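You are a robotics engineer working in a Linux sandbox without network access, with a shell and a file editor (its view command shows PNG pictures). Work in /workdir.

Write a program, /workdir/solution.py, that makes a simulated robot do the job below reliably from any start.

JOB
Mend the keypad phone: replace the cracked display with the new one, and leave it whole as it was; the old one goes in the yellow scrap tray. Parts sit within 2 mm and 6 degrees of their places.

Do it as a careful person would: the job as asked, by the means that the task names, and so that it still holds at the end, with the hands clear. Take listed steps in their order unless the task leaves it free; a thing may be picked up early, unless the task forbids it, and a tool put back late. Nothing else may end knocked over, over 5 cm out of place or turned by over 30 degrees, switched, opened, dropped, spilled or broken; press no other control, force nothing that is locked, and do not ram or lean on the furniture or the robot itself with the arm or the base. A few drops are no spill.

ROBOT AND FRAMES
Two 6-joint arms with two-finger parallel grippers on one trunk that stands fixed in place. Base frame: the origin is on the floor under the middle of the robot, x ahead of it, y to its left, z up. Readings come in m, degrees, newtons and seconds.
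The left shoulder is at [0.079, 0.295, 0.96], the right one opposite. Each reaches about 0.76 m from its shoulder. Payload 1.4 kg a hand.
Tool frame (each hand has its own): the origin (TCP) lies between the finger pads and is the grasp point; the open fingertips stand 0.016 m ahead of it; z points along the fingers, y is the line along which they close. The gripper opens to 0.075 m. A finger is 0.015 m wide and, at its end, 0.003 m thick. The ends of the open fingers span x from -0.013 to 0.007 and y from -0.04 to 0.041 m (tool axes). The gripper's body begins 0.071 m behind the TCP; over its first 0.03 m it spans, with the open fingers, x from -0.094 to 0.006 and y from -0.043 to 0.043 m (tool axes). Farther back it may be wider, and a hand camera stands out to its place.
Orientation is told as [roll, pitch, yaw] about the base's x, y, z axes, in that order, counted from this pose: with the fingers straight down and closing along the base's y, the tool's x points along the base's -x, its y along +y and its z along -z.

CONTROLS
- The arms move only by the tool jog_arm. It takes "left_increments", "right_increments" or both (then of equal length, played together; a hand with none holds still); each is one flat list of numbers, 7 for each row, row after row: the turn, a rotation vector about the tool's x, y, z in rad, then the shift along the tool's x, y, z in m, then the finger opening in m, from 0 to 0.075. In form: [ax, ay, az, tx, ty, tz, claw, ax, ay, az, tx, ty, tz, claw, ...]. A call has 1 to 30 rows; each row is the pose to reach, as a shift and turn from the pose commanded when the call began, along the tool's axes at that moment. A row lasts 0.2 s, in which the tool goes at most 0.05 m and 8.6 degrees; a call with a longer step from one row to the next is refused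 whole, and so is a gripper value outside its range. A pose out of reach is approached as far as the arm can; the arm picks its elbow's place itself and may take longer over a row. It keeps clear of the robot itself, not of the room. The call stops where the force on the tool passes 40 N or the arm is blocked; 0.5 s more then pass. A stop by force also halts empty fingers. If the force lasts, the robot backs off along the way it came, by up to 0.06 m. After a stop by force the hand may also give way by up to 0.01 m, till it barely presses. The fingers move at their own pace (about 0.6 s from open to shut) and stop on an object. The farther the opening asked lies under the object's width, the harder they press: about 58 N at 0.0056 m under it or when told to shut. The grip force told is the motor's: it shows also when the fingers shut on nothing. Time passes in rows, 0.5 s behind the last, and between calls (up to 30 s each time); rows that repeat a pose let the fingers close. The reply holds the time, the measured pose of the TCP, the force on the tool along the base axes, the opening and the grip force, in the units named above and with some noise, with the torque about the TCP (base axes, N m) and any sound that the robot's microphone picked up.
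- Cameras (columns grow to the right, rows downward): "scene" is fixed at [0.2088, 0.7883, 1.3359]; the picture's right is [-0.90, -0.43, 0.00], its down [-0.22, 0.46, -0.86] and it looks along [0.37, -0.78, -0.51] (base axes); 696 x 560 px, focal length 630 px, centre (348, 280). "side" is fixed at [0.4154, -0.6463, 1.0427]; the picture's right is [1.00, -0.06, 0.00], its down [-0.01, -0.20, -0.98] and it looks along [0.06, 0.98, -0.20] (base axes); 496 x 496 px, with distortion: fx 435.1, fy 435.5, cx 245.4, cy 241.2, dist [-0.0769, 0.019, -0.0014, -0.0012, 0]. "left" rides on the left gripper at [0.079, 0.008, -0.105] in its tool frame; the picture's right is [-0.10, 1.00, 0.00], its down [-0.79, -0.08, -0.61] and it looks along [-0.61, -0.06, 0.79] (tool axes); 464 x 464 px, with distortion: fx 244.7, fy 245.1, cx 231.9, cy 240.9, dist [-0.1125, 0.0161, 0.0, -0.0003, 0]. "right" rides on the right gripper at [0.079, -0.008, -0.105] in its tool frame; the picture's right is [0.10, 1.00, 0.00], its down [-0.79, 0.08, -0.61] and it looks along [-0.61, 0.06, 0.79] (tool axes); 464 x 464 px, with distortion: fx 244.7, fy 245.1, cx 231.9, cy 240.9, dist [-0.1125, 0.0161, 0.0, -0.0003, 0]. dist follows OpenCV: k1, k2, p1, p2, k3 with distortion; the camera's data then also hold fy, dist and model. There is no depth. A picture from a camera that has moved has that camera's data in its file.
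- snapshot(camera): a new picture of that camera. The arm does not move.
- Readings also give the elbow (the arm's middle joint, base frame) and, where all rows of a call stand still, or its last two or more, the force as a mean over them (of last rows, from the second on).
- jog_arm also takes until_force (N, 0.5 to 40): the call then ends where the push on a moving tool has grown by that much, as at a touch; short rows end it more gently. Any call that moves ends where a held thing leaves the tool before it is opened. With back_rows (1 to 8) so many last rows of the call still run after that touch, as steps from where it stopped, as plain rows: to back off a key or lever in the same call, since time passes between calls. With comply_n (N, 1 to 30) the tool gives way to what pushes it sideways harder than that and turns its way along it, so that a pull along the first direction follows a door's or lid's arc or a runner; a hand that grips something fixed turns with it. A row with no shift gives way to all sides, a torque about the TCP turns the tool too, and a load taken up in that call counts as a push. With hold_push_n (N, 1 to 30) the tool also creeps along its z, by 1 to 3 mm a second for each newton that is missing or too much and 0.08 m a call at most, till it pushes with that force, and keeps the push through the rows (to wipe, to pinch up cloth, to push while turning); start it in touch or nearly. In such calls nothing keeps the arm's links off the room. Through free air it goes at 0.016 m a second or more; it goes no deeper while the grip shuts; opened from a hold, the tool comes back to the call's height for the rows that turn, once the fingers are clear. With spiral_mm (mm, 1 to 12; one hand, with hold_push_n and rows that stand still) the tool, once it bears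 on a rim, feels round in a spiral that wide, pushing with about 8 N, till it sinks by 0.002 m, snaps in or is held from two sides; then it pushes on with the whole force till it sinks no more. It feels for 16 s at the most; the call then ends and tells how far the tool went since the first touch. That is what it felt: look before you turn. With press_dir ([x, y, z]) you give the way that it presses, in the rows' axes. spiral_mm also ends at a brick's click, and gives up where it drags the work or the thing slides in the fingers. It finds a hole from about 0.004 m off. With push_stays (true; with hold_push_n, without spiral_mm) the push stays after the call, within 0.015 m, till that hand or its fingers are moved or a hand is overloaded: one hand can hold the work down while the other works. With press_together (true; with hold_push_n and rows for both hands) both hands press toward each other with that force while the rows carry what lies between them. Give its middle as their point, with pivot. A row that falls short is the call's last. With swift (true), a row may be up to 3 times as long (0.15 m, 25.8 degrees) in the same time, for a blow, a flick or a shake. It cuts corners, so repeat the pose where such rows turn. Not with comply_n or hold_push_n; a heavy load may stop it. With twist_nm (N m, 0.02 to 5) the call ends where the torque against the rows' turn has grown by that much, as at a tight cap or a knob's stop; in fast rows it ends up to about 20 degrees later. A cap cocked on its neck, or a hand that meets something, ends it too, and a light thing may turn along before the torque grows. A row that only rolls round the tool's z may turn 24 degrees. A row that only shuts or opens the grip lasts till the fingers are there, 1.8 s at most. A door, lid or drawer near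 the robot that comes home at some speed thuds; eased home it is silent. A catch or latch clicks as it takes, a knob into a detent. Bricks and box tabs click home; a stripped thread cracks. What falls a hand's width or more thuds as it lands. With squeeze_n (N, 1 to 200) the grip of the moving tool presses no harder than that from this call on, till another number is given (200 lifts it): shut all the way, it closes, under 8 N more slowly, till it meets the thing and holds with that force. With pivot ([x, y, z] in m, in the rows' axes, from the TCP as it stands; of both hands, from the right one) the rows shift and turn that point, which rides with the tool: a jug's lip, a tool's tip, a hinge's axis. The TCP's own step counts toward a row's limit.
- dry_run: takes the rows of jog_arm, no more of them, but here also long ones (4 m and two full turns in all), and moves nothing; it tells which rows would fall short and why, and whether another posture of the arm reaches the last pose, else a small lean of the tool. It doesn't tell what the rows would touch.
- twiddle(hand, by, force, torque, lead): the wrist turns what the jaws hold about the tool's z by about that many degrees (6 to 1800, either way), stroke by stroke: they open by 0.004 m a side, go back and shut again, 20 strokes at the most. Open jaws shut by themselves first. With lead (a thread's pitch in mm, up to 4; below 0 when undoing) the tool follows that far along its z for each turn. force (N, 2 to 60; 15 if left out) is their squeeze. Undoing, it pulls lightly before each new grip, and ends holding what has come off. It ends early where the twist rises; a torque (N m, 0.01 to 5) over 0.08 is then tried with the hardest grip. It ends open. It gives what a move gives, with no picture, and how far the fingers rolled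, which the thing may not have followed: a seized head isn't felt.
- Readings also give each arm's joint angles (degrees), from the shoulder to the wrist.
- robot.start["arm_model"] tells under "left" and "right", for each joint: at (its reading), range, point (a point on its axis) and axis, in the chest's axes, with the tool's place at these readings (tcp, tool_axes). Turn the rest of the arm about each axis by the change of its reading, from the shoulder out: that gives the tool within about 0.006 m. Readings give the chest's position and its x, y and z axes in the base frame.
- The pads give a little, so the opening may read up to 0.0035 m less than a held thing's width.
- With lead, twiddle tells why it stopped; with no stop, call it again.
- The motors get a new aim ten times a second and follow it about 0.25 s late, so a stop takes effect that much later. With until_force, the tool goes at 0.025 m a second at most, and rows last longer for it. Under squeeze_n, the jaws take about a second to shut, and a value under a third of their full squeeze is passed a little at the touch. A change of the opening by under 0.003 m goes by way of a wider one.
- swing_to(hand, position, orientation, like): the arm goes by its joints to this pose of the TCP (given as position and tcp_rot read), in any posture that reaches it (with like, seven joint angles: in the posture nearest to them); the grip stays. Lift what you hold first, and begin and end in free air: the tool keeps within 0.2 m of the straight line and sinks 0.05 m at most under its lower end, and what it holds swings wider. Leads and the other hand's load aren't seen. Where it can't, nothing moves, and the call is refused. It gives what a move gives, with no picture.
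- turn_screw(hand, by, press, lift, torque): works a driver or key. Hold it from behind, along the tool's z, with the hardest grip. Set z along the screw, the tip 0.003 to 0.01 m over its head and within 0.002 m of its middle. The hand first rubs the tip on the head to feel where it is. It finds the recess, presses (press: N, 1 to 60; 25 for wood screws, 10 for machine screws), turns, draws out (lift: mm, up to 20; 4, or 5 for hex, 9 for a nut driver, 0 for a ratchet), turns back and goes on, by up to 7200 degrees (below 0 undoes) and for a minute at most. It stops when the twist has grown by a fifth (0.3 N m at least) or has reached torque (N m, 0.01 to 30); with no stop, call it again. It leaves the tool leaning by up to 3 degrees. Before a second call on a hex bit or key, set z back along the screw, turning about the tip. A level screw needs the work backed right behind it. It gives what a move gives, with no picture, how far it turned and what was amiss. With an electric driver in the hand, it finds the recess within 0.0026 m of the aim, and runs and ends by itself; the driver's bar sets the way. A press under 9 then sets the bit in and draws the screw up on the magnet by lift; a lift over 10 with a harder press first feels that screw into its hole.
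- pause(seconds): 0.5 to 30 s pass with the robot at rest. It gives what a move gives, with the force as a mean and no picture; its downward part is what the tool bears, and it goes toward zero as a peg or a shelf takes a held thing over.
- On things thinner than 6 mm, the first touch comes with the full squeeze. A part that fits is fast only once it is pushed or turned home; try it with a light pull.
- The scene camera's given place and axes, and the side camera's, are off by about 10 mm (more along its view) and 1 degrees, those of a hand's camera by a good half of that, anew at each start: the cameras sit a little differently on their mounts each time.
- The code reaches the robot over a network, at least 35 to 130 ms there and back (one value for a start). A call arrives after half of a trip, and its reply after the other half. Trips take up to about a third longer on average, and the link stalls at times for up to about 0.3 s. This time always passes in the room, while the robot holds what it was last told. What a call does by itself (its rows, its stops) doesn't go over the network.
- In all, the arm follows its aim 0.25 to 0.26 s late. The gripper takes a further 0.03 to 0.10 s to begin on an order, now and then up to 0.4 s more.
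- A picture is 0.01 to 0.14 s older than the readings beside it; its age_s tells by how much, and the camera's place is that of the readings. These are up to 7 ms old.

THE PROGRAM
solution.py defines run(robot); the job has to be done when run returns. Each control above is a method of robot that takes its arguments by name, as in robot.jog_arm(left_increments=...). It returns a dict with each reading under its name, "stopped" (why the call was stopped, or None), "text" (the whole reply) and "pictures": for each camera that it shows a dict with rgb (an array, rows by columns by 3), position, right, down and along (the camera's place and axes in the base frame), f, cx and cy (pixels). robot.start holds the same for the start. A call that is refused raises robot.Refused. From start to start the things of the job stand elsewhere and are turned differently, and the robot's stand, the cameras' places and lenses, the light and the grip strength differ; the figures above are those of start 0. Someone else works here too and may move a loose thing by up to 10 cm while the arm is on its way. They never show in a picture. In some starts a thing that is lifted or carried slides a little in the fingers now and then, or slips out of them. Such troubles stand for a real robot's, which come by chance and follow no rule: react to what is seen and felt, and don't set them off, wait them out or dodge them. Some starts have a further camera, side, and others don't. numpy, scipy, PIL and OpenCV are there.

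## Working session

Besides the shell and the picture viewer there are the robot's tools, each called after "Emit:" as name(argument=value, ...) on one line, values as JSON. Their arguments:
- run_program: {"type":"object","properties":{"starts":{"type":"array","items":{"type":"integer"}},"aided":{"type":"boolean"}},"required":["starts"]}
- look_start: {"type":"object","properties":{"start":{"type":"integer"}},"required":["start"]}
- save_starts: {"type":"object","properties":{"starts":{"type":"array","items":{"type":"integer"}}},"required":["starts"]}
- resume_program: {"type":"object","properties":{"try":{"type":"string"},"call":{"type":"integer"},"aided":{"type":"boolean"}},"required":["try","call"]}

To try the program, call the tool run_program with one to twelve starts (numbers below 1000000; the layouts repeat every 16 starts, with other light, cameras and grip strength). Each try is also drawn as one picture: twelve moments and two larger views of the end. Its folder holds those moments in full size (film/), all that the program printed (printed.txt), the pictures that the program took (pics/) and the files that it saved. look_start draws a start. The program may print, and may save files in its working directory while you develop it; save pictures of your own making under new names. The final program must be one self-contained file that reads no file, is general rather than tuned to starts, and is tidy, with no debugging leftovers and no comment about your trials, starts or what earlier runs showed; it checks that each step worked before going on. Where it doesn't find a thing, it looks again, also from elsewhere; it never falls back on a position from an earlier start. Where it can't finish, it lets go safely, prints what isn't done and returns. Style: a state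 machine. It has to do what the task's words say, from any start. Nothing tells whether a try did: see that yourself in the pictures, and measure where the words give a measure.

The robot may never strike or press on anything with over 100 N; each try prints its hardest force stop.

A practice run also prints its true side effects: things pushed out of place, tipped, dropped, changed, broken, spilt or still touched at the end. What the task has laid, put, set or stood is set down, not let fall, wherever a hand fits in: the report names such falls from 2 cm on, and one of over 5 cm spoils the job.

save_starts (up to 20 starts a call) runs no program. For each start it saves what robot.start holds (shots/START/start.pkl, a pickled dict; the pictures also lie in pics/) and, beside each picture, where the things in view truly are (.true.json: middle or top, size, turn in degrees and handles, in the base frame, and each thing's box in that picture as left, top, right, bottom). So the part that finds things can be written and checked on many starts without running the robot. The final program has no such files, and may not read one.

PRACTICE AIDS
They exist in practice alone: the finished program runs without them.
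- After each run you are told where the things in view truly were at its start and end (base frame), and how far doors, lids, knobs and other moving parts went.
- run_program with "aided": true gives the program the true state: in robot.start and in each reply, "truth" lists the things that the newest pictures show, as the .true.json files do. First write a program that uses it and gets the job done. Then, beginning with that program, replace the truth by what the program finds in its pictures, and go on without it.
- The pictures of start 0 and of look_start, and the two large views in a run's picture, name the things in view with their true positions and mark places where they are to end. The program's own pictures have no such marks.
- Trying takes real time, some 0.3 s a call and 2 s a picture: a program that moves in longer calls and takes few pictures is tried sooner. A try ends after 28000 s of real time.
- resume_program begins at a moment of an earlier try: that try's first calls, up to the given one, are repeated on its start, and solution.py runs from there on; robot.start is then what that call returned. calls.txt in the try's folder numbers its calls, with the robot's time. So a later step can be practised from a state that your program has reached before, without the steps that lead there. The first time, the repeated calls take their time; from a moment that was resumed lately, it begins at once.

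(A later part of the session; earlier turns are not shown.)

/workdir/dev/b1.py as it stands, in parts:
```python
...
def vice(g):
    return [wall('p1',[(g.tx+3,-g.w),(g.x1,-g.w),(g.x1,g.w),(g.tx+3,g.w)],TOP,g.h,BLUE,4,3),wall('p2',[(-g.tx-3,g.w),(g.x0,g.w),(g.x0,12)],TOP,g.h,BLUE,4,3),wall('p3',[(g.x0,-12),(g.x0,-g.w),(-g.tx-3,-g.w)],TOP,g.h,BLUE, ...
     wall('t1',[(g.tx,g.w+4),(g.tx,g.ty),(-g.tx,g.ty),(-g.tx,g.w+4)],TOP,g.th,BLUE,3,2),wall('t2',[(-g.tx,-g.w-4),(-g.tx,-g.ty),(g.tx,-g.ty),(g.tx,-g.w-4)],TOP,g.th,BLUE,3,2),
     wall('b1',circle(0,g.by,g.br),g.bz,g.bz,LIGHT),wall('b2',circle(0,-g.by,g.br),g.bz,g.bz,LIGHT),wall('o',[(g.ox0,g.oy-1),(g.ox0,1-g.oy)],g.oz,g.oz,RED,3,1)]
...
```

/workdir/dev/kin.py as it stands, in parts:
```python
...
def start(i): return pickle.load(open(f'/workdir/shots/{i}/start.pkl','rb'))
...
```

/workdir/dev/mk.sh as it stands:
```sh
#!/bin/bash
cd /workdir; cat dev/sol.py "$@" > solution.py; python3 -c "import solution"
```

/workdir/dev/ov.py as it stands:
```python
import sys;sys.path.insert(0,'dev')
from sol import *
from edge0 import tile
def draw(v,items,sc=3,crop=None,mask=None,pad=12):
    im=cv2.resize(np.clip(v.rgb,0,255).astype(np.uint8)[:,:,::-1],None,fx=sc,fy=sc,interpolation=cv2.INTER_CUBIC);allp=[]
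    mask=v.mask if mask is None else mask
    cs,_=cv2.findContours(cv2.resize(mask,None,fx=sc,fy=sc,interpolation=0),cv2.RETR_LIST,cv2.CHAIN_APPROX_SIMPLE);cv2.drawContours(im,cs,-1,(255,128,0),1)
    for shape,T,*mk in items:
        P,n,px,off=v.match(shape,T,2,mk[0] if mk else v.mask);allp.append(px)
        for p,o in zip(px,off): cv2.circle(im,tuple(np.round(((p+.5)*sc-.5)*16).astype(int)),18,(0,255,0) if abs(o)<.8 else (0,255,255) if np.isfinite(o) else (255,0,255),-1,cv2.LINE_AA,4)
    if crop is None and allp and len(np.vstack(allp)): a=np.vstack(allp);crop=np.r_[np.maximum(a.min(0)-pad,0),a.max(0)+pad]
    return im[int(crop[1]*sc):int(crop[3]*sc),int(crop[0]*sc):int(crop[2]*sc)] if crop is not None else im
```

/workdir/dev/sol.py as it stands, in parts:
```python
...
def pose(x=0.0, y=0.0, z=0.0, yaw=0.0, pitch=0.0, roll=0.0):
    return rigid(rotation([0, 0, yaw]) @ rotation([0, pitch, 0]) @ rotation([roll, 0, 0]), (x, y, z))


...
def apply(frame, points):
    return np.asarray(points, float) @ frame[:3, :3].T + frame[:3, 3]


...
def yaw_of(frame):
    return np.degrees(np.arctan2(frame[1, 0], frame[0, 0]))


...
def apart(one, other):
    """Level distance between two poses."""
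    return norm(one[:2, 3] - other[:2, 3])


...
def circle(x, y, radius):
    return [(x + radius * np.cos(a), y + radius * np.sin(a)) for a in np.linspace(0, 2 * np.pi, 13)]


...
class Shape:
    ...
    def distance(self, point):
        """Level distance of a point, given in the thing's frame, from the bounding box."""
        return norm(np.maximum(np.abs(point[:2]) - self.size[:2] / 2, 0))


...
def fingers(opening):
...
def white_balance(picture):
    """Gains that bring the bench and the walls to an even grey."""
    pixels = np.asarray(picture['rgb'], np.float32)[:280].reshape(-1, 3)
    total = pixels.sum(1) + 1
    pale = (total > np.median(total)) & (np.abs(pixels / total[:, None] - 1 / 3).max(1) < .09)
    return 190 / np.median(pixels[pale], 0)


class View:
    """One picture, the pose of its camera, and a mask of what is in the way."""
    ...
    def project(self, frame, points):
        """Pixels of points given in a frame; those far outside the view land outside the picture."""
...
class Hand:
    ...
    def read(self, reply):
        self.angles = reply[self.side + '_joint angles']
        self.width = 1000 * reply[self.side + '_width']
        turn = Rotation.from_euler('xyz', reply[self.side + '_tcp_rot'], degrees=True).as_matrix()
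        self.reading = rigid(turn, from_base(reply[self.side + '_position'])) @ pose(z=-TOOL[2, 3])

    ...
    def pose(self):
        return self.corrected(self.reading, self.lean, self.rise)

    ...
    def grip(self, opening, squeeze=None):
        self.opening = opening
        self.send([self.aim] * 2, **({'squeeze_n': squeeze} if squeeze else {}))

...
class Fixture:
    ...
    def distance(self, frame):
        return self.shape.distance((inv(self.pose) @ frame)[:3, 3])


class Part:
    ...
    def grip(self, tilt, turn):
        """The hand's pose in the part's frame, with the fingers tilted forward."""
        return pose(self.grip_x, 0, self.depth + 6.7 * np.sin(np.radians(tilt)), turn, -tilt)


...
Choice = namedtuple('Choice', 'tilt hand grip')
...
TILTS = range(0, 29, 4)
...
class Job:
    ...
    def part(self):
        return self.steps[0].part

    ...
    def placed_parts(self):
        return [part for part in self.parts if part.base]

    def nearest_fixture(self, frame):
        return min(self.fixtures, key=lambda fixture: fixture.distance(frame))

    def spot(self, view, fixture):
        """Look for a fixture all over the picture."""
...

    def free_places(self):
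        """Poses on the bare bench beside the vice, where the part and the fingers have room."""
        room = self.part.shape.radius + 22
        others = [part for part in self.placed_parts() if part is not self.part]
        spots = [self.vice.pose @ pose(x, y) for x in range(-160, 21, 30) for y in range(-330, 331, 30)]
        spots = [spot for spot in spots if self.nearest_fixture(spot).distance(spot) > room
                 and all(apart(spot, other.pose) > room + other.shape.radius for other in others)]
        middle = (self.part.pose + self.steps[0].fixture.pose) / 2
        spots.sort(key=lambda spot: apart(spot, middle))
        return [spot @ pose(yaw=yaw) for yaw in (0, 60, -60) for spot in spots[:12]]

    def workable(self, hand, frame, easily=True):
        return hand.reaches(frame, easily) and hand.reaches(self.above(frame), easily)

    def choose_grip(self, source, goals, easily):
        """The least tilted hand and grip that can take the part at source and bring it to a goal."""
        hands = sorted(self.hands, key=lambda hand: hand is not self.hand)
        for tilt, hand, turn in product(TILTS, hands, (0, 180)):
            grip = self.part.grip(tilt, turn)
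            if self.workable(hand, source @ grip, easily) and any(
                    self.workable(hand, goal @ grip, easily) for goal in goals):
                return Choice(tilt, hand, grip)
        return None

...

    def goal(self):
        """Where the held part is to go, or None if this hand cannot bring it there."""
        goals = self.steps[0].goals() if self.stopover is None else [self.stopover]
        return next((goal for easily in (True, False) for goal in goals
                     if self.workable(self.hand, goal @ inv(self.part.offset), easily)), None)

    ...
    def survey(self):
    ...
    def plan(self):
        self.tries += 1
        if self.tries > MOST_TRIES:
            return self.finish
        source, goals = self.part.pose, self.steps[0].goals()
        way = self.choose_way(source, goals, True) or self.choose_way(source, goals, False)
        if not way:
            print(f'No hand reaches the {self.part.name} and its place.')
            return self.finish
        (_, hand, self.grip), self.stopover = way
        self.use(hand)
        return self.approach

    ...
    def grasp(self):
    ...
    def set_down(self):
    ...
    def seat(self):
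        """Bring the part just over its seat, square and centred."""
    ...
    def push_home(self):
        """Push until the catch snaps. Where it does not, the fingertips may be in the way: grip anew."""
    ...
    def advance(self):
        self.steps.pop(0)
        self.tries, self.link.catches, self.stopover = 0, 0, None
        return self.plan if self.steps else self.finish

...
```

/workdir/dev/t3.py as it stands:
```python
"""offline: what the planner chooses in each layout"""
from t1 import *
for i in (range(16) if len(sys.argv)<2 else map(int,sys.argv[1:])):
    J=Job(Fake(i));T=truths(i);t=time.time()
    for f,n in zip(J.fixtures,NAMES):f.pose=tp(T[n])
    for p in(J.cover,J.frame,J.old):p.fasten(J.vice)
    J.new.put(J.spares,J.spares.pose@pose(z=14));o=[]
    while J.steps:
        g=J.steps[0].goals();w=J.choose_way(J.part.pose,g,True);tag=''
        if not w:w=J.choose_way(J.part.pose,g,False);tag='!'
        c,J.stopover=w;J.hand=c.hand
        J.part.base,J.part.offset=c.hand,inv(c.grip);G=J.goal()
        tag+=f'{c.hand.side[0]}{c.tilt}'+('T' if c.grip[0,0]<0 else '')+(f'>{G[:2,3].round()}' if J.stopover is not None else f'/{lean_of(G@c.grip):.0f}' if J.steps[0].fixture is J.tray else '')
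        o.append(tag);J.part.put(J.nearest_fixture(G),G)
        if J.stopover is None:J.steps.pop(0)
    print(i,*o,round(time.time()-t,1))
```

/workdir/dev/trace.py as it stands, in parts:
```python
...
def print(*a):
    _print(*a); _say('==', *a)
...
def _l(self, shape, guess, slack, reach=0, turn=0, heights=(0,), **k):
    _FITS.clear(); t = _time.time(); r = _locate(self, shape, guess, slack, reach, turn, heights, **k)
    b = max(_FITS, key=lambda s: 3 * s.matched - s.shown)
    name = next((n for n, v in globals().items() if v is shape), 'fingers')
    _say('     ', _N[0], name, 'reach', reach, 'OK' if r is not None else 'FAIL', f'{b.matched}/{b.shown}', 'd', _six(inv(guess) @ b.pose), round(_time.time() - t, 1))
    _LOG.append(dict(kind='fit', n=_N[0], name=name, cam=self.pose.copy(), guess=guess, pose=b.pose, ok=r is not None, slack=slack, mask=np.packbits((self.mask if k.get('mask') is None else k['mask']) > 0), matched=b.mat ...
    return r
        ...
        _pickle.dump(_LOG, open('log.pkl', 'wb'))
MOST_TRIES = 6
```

```bash
cd /workdir; python3 - <<'EOF'
s=open('dev/sol.py').read()
a=s.index("    def choose_grip(self");b=s.index("    def goal(self)")
s=s[:a]+'''    def fitting(self, choices, places, easily):
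        """Those grips that work with the part at one of the places."""
        return (c for c in choices if any(self.workable(c.hand, place @ c.grip, easily) for place in places))

    def choose_way(self, easily):
        """The least tilted grip for the whole way, else the best one to a stopover, and that place."""
        goals, hands = self.steps[0].goals(), sorted(self.hands, key=lambda hand: hand is not self.hand)
        choices = [Choice(tilt, hand, self.part.grip(tilt, turn))
                   for tilt, hand, turn in product(TILTS, hands, (0, 180))]
        takes = list(self.fitting(choices, [self.part.pose], easily))
        for choice in self.fitting(takes, goals, easily):
            return choice, None
        gives, ways = list(self.fitting(choices, goals, easily)), []
        for place in self.free_places():
            first, second = (next(self.fitting(some, [place], easily), None) for some in (takes, gives))
            if first and second:
                ways.append((first.tilt + second.tilt, first, place))
        return min(ways, key=lambda way: way[0])[1:] if ways else None

'''+s[b:]
s=s.replace('''        source, goals = self.part.pose, self.steps[0].goals()
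        way = self.choose_way(source, goals, True) or self.choose_way(source, goals, False)
''','''        way = self.choose_way(easily=True) or self.choose_way(easily=False)
''')
s=s.replace("for yaw in (0, 60, -60) for spot in spots[:12]]","for yaw in (0, 50, -50) for spot in spots[:24]]")
open('dev/sol.py','w').write(s)
s=open('dev/t3.py').read()
s=s.replace("J.choose_way(J.part.pose,g,","J.choose_way(").replace("{G[:2,3].round()}","{G[:2,3].round()}{yaw_of(G):.0f}").replace("print(i,*o,","print(i,*[f.pose[:2,3].round() for f in J.fixtures],*o,")
open('dev/t3.py','w').write(s)
s=open('dev/trace.py').read()
s=s.replace("MOST_TRIES = 6","MOST_TRIES = 10").replace("f'{b.matched}/{b.shown}', 'd'","f'{b.matched}/{b.shown}' + ('' if b.even else ' uneven') + f' x{len(_FITS)}', 'd'")
s=s.replace("b = max(_FITS, key=lambda s: 3 * s.matched - s.shown)","b = next((s for s in _FITS if s.pose is r), None) or max(_FITS, key=lambda s: 3 * s.matched - s.shown)")
open('dev/trace.py','w').write(s)
EOF
sed -i 's/P,n,px,off=v.match/P,_,n,px,off=v.match/' dev/ov.py; python3 dev/t3.py 0 4 5 9 13; python3 dev/t1.py 0 2 4 5 9 13 | cut -c1-150
```

```text
0 [540. 200.] [548. 462.] [448. -20.] [586. -29.] l24 l20 l16>[ 380. -100.]0 r0/28 l16 l20 l24 23.2
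4 [490.  50.] [434. 280.] [ 405. -107.] [ 525. -112.] l12 l16 l16>[330. -10.]0 r0/8 l24 l16 l12 16.7
5 [490. 100.] [548. 363.] [391. -59.] [ 594. -131.] l20 l16 l12>[330.  40.]0 r0/24 l12 l16 l20 21.4
9 [490. 150.] [429. 339.] [360.   6.] [574. -79.] l0 l4 l8>[330. -90.]0 r0/24 l8 l4 l0 22.7
13 [440.   0.] [451. 238.] [ 363. -222.] [ 550. -152.] l8 l12 r12/12 r12 l12 l8 4.0
0 cal [array([ 0.3,  3.6, -7. ]), array([-0.1, -8.3, -5. ])] [91, 91, 91, 91, 92, 92, 43, 33, 19, 46, 90, 90, 90, 90, 90, 38] 3.7
    left  +277/314(-4,-14,-3;-4)       +122/124(20,-7,-15;-2)       +88/88(-20,-2,-3;-4)         -31/34(6,-23,-1;-96)         1.1
    right -                            +114/159(24,23,-5;-1)        +88/88(2,4,-1;-2)            +99/99(-0,2,-1;-2)           0.8
    scene +202/257(-13,6,8;-0)         +121/131(-14,6,12;-0)        +88/88(-12,-8,-1;-90)        +91/99(-4,-23,-12;-0)        1.6
    side  +179/236(-7,9,14;-0)         +153/248(-4,24,14;-1)        +77/88(2,17,11;-1)           +94/99(4,28,2;-0)            0.9
2 cal [array([-5.8, -4.5,  8.2]), array([-1. ,  0.5, -1.9])] [17, 32, 25, 25, 92, 92, 92, 92, 92, 47, 92, 92, 92, 92, 85, 42] 2.8
    left  +212/259(16,-5,2;3)          +224/248(5,-4,1;3)           +80/80(25,-2,1;2)            +96/99(47,-29,-19;-3)        1.4
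    right +243/284(-9,4,6;-1)          -                            +88/88(-11,4,6;-1)           +99/99(-9,5,-4;-0)           1.0
    scene +204/274(17,18,14;0)         +188/248(3,24,18;-0)         +88/88(6,25,3;0)             +112/118(18,18,11;1)         1.7
    side  +159/218(4,-18,2;-0)         -114/248(14,-15,-0;-0)       +58/88(12,4,-7;89)           +97/99(24,14,-16;-1)         1.3
4 cal [array([-1.6,  1. , -4. ]), array([ 1. ,  2.7, -6. ])] [92, 50, 92, 92, 92, 92, 46, 39, 92, 92, 92, 92, 92, 92, 44, 42] 3.0
    left  +234/267(16,-20,16;3)        +198/230(12,-19,-4;3)        +88/88(26,-26,24;4)          -33/33(84,-61,-2;-85)        1.3
    right -110/133(-16,-2,-3;1)        +104/146(-16,-0,-10;1)       +88/88(-7,-1,-5;2)           +99/99(-6,2,-9;1)            1.4
    scene +173/257(6,-23,8;-0)         -                            +87/88(8,-20,8;0)            +96/99(13,-11,-6;-0)         1.0
    side  -135/216(-2,-25,-0;5)        +160/248(13,5,-8;-1)         +80/88(6,-13,-1;-1)          +98/99(18,9,-9;-2)           0.9
5 cal [array([ -6.6,  -1.1, -12.8]), array([-3.3, -0.1, 18.8])] [26, 48, 92, 92, 92, 92, 38, 34, 51, 34, 41, 39, 52, 85, 85, 85] 2.8
    left  +253/291(-5,-20,2;-3)        +110/117(20,-18,-9;-3)       +88/88(-16,-13,5;-4)         -36/38(-18,-34,-5;-6)        0.9
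    right -                            -67/81(35,28,11;-2)          +88/88(14,5,7;-3)            +95/95(21,-11,5;-3)          0.6
    scene +206/258(-18,8,16;1)         +175/248(-24,8,14;1)         +88/88(-10,13,11;1)          +99/99(7,25,-0;1)            1.1
    side  +181/232(3,-0,-1;-0)         +144/177(9,-2,1;-1)          +82/88(6,-9,-4;-0)           +95/99(10,-23,-12;-1)        1.2
9 cal [array([ 3.1, -1.4, -2.4]), array([-0.3,  1.9, -2.9])] [29, 39, 88, 88, 88, 88, 88, 36, 90, 90, 90, 90, 90, 90, 46, 47] 2.9
    left  +262/327(-7,-1,-11;-1)       +201/236(-4,3,-2;-2)         +88/88(-14,-5,-2;-1)         -41/47(8,-5,2;92)            1.1
    right -                            +115/153(13,1,-12;-1)        +85/85(4,-2,-3;-0)           +99/99(10,-5,-7;1)           0.6
    scene +251/284(12,11,8;1)          +206/209(12,4,4;1)           +88/88(16,7,-1;1)            -33/99(9,58,-2;97)           1.5
    side  +142/216(-9,-7,1;1)          -81/248(-20,5,1;-86)         +60/88(-2,10,-2;0)           +99/99(11,25,-11;1)          1.1
13 cal [array([-2.5, -2.8,  2. ]), array([ 3. ,  1.4, -1.5])] [92, 48, 49, 92, 92, 92, 92, 36, 92, 53, 92, 92, 92, 92, 47, 26] 3.1
    left  +181/221(-8,1,-6;-2)         +189/231(2,1,-1;-2)          +71/71(-17,4,-6;-2)          +57/57(-5,-10,-15;-3)        1.1
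    right -135/162(-9,-3,-5;2)         +138/176(-9,9,-17;2)         +83/83(-1,-6,0;2)            +99/99(6,5,-12;3)            1.3
    scene +231/295(-4,17,9;-0)         -108/248(3,21,8;-0)          +88/88(-2,19,6;0)            +118/118(-10,12,11;-0)       1.2
    side  +163/219(-2,7,3;0)           +152/248(16,30,-8;1)         +88/88(6,14,-3;1)            +91/99(5,36,-13;1)           1.0
```

```bash
cd /workdir; cat > dev/t4.py <<'EOF'
from t1 import *
ims=[]
for i in (4,5,9,0):
    st=start(i);v=View(st['pictures']['scene'],white_balance(st['pictures']['scene']));im=np.ascontiguousarray(st['pictures']['scene']['rgb'][...,::-1])
    for x in (200,250,300):
        for y in range(-400,501,20):
            p=v.project(np.eye(4),np.array([[x,y,0.]]))[0];cv2.circle(im,tuple(p.round().astype(int).tolist()),2,{200:(0,0,255),250:(0,200,0),300:(255,0,0)}[x],-1)
    ims.append(im)
cv2.imwrite('/tmp/a.png',np.vstack([np.hstack(ims[:2]),np.hstack(ims[2:])]))
EOF
python3 dev/t4.py
```

```text
(no output)
```

View /tmp/a.png

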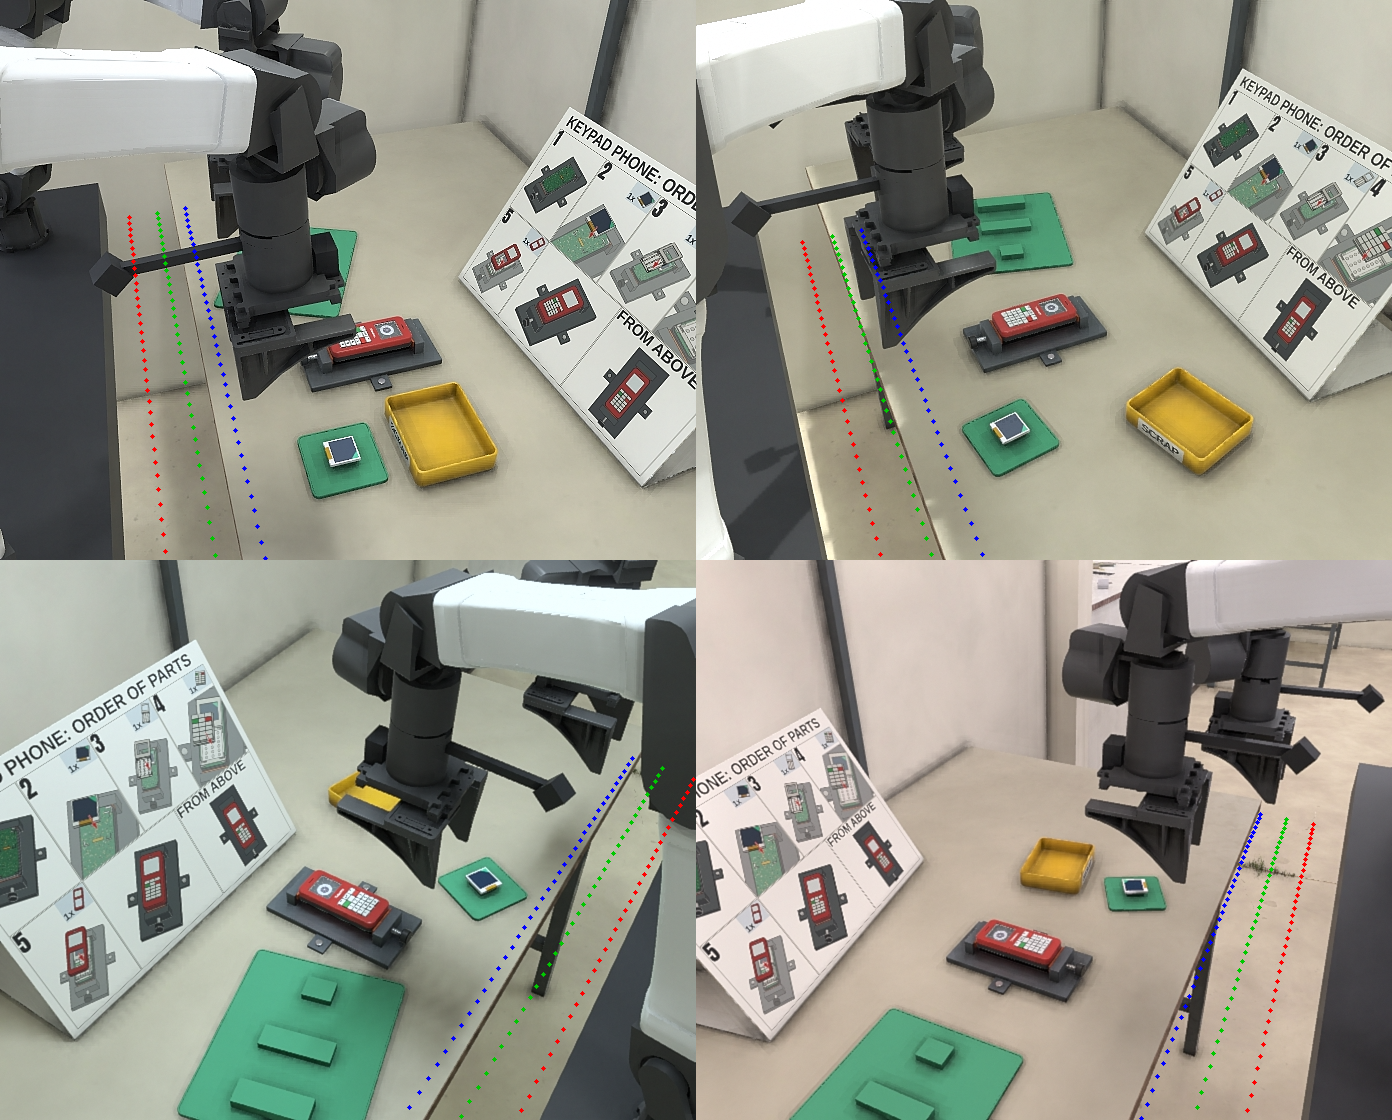

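```bash
cd /workdir; python3 - <<'EOF'
s=open('dev/sol.py').read()
a=s.index("    def free_places(self");b=s.index("    def workable(self")
s=s[:a]+'''    def free_places(self):
        """Poses on the bare bench, among the things that stand on it, with room for the part and the fingers."""
        radius = self.part.shape.radius
        others = [part for part in self.placed_parts() if part is not self.part]
        front = min(apply(f.pose, f.shape.corners)[:, 0].min() for f in self.fixtures) + radius
        spots = [self.vice.pose @ pose(x, y) for x in range(-160, 21, 20) for y in range(-330, 331, 30)]
        spots = [spot for spot in spots if spot[0, 3] > front
                 and self.nearest_fixture(spot).distance(spot) > radius + 20
                 and all(apart(spot, other.pose) > radius + 20 + other.shape.radius for other in others)]
        middle = (self.part.pose + self.steps[0].fixture.pose) / 2
        spots.sort(key=lambda spot: apart(spot, middle))
        return [spot @ pose(yaw=yaw) for yaw in (0, 50, -50) for spot in spots[:30]]

'''+s[b:]
open('dev/sol.py','w').write(s)
EOF
python3 dev/t3.py 0 4 5 9; dev/mk.sh dev/trace.py
cat > dev/sum.sh <<'EOF'
#!/bin/bash
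# one line per run: g grasp, L lift, s seat, P push, <sounds>, setbacks
for r in "$@"; do echo "$(basename $r): $(grep -E '^== |!!|Traceback' $r/say.txt | grep -vE '^== (plan|approach|carry|inspect)' | sed -e 's/== grasp.*/g/' -e 's/== lift \(...\).*/L\1/' -e 's/== seat.*/s/' -e 's/== push_home.*/P/' -e 's/== set_down.*/d/' -e 's/== advance.*/|/' -e 's/== survey.*//' -e "s/.*heard: *\([^]]*\)'\] None/<\1>/" -e 's/^== \(.*\)/{\1}/' | tr '\n' ' ')"; done
EOF
chmod +x dev/sum.sh
```

```text
0 [540. 200.] [548. 462.] [448. -20.] [586. -29.] l24 l20 l24>[ 420. -130.]-50 r0/28 l16 l20 l24 18.4
4 [490.  50.] [434. 280.] [ 405. -107.] [ 525. -112.] l12 l16 l16>[330. -10.]0 r0/8 l24 l16 l12 20.2
5 [490. 100.] [548. 363.] [391. -59.] [ 594. -131.] l20 l16 l24>[ 370. -170.]-50 r0/24 l12 l16 l20 25.7
9 [490. 150.] [429. 339.] [360.   6.] [574. -79.] l0 l4 l8>[350. -90.]0 r0/24 l8 l4 l0 27.8
```

Emit:
run_program(starts=[0,4,5,9,13,2])

```text
start 0: the program ran to its end; ended at 270 s after 167 calls; force stops 0; side effects: none; picture: runs/026_start0/film.png
truly, at the start (base frame, m): rubber keypad middle [0.518, 0.2, 0.78], turned -90.0 degrees; new display middle [0.448, -0.02, 0.756], turned -63.0 degrees; steel display frame middle [0.54, 0.2, 0.777], turned -90.0 degrees; red front cover middle [0.54, 0.2, 0.777], turned -90.0 degrees; cracked display middle [0.566, 0.2, 0.777], turned -90.0 degrees; yellow scrap tray top [0.586, -0.029, 0.744], turned -81.0 degrees; green spares mat middle [0.448, -0.02, 0.747], turned -63.0 degrees; yellow scrap tray middle [0.586, -0.029, 0.754], turned -81.0 degrees; green ribbed mat middle [0.548, 0.462, 0.749], turned -89.0 degrees
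truly, at the end (base frame, m): rubber keypad middle [0.518, 0.2, 0.78], turned -90.0 degrees; new display middle [0.566, 0.2, 0.777], turned -90.0 degrees; steel display frame middle [0.54, 0.2, 0.777], turned -90.0 degrees; red front cover middle [0.54, 0.2, 0.777], turned -90.0 degrees; cracked display middle [0.58, -0.025, 0.746], turned -120.0 degrees; yellow scrap tray top [0.586, -0.028, 0.744], turned -81.0 degrees; green ribbed mat middle [0.548, 0.462, 0.749], turned -89.0 degrees; green spares mat middle [0.448, -0.02, 0.747], turned -63.0 degrees
survey cover
plan cover
approach cover
grasp cover
lift cover
carry cover
set_down cover
advance cover
plan display frame
approach display frame
grasp display frame
plan display frame
approach display frame
grasp display frame
lift display frame
carry display frame
set_down display frame
advance display frame
plan cracked display
approach cracked display
grasp cracked display
lift cracked display
carry cracked display
set_down cracked display
search cracked display
advance cracked display
plan new display
approach new display
grasp new display
lift new display
carry new display
seat new display
push_home new display
inspect new display
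advance new display
plan display frame
approach display frame
grasp display frame
lift display frame
carry display frame
seat display frame
push_home display frame
inspect display frame
advance display frame
plan cover
approach cover
grasp cover
lift cover
carry cover
seat cover
push_home cover
inspect cover
advance cover
finish

start 4: the program ran to its end; ended at 444 s after 261 calls; force stops 0; side effects: none; picture: runs/026_start4/film.png
truly, at the start (base frame, m): rubber keypad middle [0.468, 0.05, 0.78], turned -90.0 degrees; new display middle [0.405, -0.107, 0.756], turned -91.0 degrees; steel display frame middle [0.49, 0.05, 0.777], turned -90.0 degrees; red front cover middle [0.49, 0.05, 0.777], turned -90.0 degrees; cracked display middle [0.516, 0.05, 0.777], turned -90.0 degrees; yellow scrap tray top [0.525, -0.112, 0.744], turned -90.0 degrees; green spares mat middle [0.405, -0.107, 0.747], turned -91.0 degrees; green ribbed mat middle [0.434, 0.28, 0.749], turned -115.0 degrees; yellow scrap tray middle [0.525, -0.112, 0.754], turned -90.0 degrees
truly, at the end (base frame, m): rubber keypad middle [0.412, 0.295, 0.759], turned -115.0 degrees; new display middle [0.516, 0.05, 0.778], turned -90.0 degrees; red front cover middle [0.465, 0.353, 0.755], turned -115.0 degrees; cracked display middle [0.516, -0.119, 0.746], turned -70.0 degrees; yellow scrap tray top [0.525, -0.111, 0.744], turned -90.0 degrees; green ribbed mat middle [0.434, 0.28, 0.749], turned -115.0 degrees; green spares mat middle [0.405, -0.107, 0.747], turned -91.0 degrees; yellow scrap tray middle [0.525, -0.111, 0.754], turned -90.0 degrees
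survey cover
plan cover
approach cover
grasp cover
lift cover
carry cover
set_down cover
advance cover
plan display frame
approach display frame
grasp display frame
lift display frame
carry display frame
set_down display frame
advance display frame
plan cracked display
approach cracked display
grasp cracked display
plan cracked display
approach cracked display
grasp cracked display
lift cracked display
carry cracked display
carry cracked display
set_down cracked display
the arm stopped: stopped in row 13 (left hand): the held thing left the tool; the commanded pose is now the measured one
recover cracked display
search cracked display
plan cracked display
approach cracked display
search cracked display
plan cracked display
approach cracked display
grasp cracked display
lift cracked display
carry cracked display
set_down cracked display
advance cracked display
plan new display
approach new display
grasp new display
lift new display
carry new display
seat new display
push_home new display
the new display catches on its way down
recover new display
carry new display
seat new display
push_home new display
the new display catches on its way down
recover new display
carry new display
seat new display
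push_home new display
the new display catches on its way down
recover new display
carry new display
seat new display
push_home new display
the new display catches on its way down
recover new display
carry new display
seat new display
push_home new display
the new display catches on its way down
recover new display
carry new display
seat new display
push_home new display
the new display catches on its way down
recover new display
carry new display
seat new display
push_home new display
the new display catches on its way down
recover new display
carry new display
seat new display
push_home new display
the new display catches on its way down
recover new display
carry new display
seat new display
push_home new display
the arm stopped: stopped in row 6 (left hand): the held thing left the tool; the commanded pose is now the measured one
finish new display
Not done: the new display is not put in its place on the phone.
Not done: the display frame is not put in its place on the phone.
Not done: the cover is not put in its place on the phone.

start 5: the program ran to its end; ended at 214 s after 108 calls; force stops 0; side effects: none; picture: runs/026_start5/film.png
truly, at the start (base frame, m): rubber keypad middle [0.468, 0.1, 0.78], turned -90.0 degrees; new display middle [0.391, -0.059, 0.756], turned -81.0 degrees; red front cover middle [0.49, 0.1, 0.777], turned -90.0 degrees; cracked display middle [0.516, 0.1, 0.777], turned -90.0 degrees; yellow scrap tray top [0.594, -0.131, 0.744], turned -72.0 degrees; green spares mat middle [0.391, -0.059, 0.747], turned -81.0 degrees; green ribbed mat middle [0.548, 0.363, 0.749], turned -104.0 degrees; yellow scrap tray middle [0.594, -0.131, 0.754], turned -72.0 degrees
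truly, at the end (base frame, m): rubber keypad middle [0.525, 0.373, 0.759], turned -104.0 degrees; new display middle [0.391, -0.059, 0.756], turned -81.0 degrees; steel display frame middle [0.546, 0.367, 0.756], turned -104.0 degrees; red front cover middle [0.566, 0.438, 0.755], turned -104.0 degrees; cracked display middle [0.556, -0.018, 0.742], turned -139.0 degrees; yellow scrap tray top [0.594, -0.131, 0.744], turned -72.0 degrees; green ribbed mat middle [0.548, 0.363, 0.749], turned -104.0 degrees; green spares mat middle [0.391, -0.059, 0.747], turned -81.0 degrees; yellow scrap tray middle [0.594, -0.131, 0.754], turned -72.0 degrees
survey cover
plan cover
approach cover
grasp cover
lift cover
carry cover
set_down cover
advance cover
plan display frame
approach display frame
grasp display frame
lift display frame
carry display frame
set_down display frame
advance display frame
plan cracked display
approach cracked display
grasp cracked display
lift cracked display
carry cracked display
set_down cracked display
plan cracked display
approach cracked display
grasp cracked display
search cracked display
plan cracked display
approach cracked display
search cracked display
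The cracked display is not to be found.
finish cracked display
Not done: the cracked display is not put in its place on the scrap tray.
Not done: the new display is not put in its place on the phone.
Not done: the display frame is not put in its place on the phone.
Not done: the cover is not put in its place on the phone.

start 9: the program ran to its end; ended at 376 s after 226 calls; force stops 0; side effects: none; picture: runs/026_start9/film.png
truly, at the start (base frame, m): rubber keypad middle [0.468, 0.15, 0.78], turned -90.0 degrees; new display middle [0.36, 0.006, 0.756], turned -118.0 degrees; steel display frame middle [0.49, 0.15, 0.777], turned -90.0 degrees; red front cover middle [0.49, 0.15, 0.777], turned -90.0 degrees; cracked display middle [0.516, 0.15, 0.777], turned -90.0 degrees; yellow scrap tray top [0.574, -0.079, 0.744], turned -105.0 degrees; green spares mat middle [0.36, 0.006, 0.747], turned -118.0 degrees; green ribbed mat middle [0.429, 0.339, 0.749], turned -75.0 degrees; yellow scrap tray middle [0.574, -0.079, 0.754], turned -105.0 degrees; keypad phone leaflet middle [0.735, 0.256, 0.873], turned -91.0 degrees
truly, at the end (base frame, m): rubber keypad middle [0.468, 0.15, 0.78], turned -90.0 degrees; new display middle [0.516, 0.15, 0.777], turned -90.0 degrees; steel display frame middle [0.49, 0.15, 0.777], turned -90.0 degrees; red front cover middle [0.49, 0.15, 0.777], turned -90.0 degrees; cracked display middle [0.567, -0.084, 0.746], turned -66.0 degrees; yellow scrap tray top [0.574, -0.079, 0.744], turned -105.0 degrees; green ribbed mat middle [0.429, 0.339, 0.749], turned -75.0 degrees; green spares mat middle [0.36, 0.006, 0.747], turned -118.0 degrees; yellow scrap tray middle [0.574, -0.079, 0.754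], turned -105.0 degrees
survey cover
plan cover
approach cover
grasp cover
lift cover
carry cover
set_down cover
advance cover
plan display frame
approach display frame
grasp display frame
lift display frame
carry display frame
set_down display frame
advance display frame
plan cracked display
approach cracked display
grasp cracked display
lift cracked display
carry cracked display
set_down cracked display
plan cracked display
approach cracked display
grasp cracked display
lift cracked display
carry cracked display
set_down cracked display
advance cracked display
plan new display
approach new display
grasp new display
lift new display
carry new display
seat new display
push_home new display
inspect new display
plan new display
approach new display
grasp new display
lift new display
carry new display
seat new display
push_home new display
inspect new display
advance new display
plan display frame
approach display frame
grasp display frame
lift display frame
carry display frame
seat display frame
push_home display frame
inspect display frame
plan display frame
approach display frame
grasp display frame
lift display frame
carry display frame
seat display frame
push_home display frame
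inspect display frame
advance display frame
plan cover
approach cover
grasp cover
lift cover
carry cover
seat cover
push_home cover
inspect cover
advance cover
finish

start 13: the program ran to its end; ended at 258 s after 167 calls; force stops 0; side effects: none; picture: runs/026_start13/film.png
truly, at the start (base frame, m): rubber keypad middle [0.418, 0.0, 0.78], turned -90.0 degrees; new display middle [0.363, -0.222, 0.756], turned -81.0 degrees; steel display frame middle [0.44, 0.0, 0.777], turned -90.0 degrees; red front cover middle [0.44, 0.0, 0.777], turned -90.0 degrees; cracked display middle [0.466, 0.0, 0.777], turned -90.0 degrees; yellow scrap tray top [0.55, -0.152, 0.744], turned -112.0 degrees; green spares mat middle [0.363, -0.222, 0.747], turned -81.0 degrees; green ribbed mat middle [0.451, 0.238, 0.749], turned -79.0 degrees; yellow scrap tray middle [0.55, -0.152, 0.754], turned -112.0 degrees
truly, at the end (base frame, m): rubber keypad middle [0.418, 0.0, 0.78], turned -90.0 degrees; new display middle [0.466, 0.0, 0.777], turned -90.0 degrees; steel display frame middle [0.44, 0.0, 0.777], turned -90.0 degrees; red front cover middle [0.44, 0.0, 0.777], turned -90.0 degrees; cracked display middle [0.543, -0.155, 0.746], turned -75.0 degrees; yellow scrap tray top [0.551, -0.153, 0.744], turned -111.0 degrees; green spares mat middle [0.363, -0.222, 0.747], turned -81.0 degrees; green ribbed mat middle [0.451, 0.238, 0.749], turned -79.0 degrees; yellow scrap tray middle [0.551, -0.153, 0.754], turned -111.0 degrees
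survey cover
plan cover
approach cover
grasp cover
lift cover
carry cover
set_down cover
advance cover
plan display frame
approach display frame
grasp display frame
lift display frame
carry display frame
set_down display frame
advance display frame
plan cracked display
approach cracked display
grasp cracked display
lift cracked display
carry cracked display
set_down cracked display
advance cracked display
plan new display
approach new display
grasp new display
lift new display
carry new display
seat new display
push_home new display
inspect new display
advance new display
plan display frame
approach display frame
grasp display frame
lift display frame
carry display frame
seat display frame
push_home display frame
inspect display frame
advance display frame
plan cover
approach cover
grasp cover
lift cover
carry cover
seat cover
push_home cover
inspect cover
advance cover
finish

start 2: the program ran to its end; ended at 348 s after 236 calls; force stops 0; side effects: none; picture: runs/026_start2/film.png
truly, at the start (base frame, m): rubber keypad middle [0.368, 0.1, 0.78], turned -90.0 degrees; new display middle [0.263, -0.047, 0.756], turned -112.0 degrees; steel display frame middle [0.39, 0.1, 0.777], turned -90.0 degrees; red front cover middle [0.39, 0.1, 0.777], turned -90.0 degrees; cracked display middle [0.416, 0.1, 0.777], turned -90.0 degrees; yellow scrap tray top [0.44, -0.085, 0.744], turned -89.0 degrees; green spares mat middle [0.263, -0.047, 0.747], turned -112.0 degrees; yellow scrap tray middle [0.44, -0.085, 0.754], turned -89.0 degrees; green ribbed mat middle [0.352, 0.355, 0.749], turned -115.0 degrees; keypad phone leaflet middle [0.682, 0.116, 0.873], turned -87.0 degrees
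truly, at the end (base frame, m): rubber keypad middle [0.368, 0.1, 0.78], turned -90.0 degrees; new display middle [0.416, 0.1, 0.777], turned -90.0 degrees; steel display frame middle [0.39, 0.1, 0.777], turned -90.0 degrees; red front cover middle [0.39, 0.1, 0.777], turned -90.0 degrees; cracked display middle [0.43, -0.073, 0.746], turned -140.0 degrees; yellow scrap tray top [0.441, -0.084, 0.744], turned -90.0 degrees; green ribbed mat middle [0.352, 0.355, 0.749], turned -115.0 degrees; green spares mat middle [0.263, -0.047, 0.747], turned -112.0 degrees; yellow scrap tray middle [0.441, -0.084, 0.754], turned -90.0 degrees
survey cover
plan cover
approach cover
grasp cover
lift cover
carry cover
set_down cover
advance cover
plan display frame
approach display frame
grasp display frame
lift display frame
carry display frame
set_down display frame
advance display frame
plan cracked display
approach cracked display
grasp cracked display
lift cracked display
carry cracked display
set_down cracked display
advance cracked display
plan new display
approach new display
grasp new display
lift new display
carry new display
seat new display
push_home new display
the arm stopped: stopped in row 6 (left hand): the held thing left the tool; the commanded pose is now the measured one
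recover new display
search new display
plan new display
approach new display
grasp new display
lift new display
carry new display
seat new display
push_home new display
the arm stopped: stopped in row 6 (left hand): the held thing left the tool; the commanded pose is now the measured one
recover new display
search new display
plan new display
approach new display
grasp new display
lift new display
the arm stopped: stopped in row 5 (left hand): the held thing left the tool; the commanded pose is now the measured one
recover new display
search new display
plan new display
approach new display
grasp new display
plan new display
approach new display
grasp new display
lift new display
carry new display
seat new display
push_home new display
inspect new display
advance new display
plan display frame
approach display frame
grasp display frame
lift display frame
carry display frame
seat display frame
push_home display frame
inspect display frame
advance display frame
plan cover
approach cover
grasp cover
lift cover
carry cover
seat cover
push_home cover
inspect cover
advance cover
finish
```

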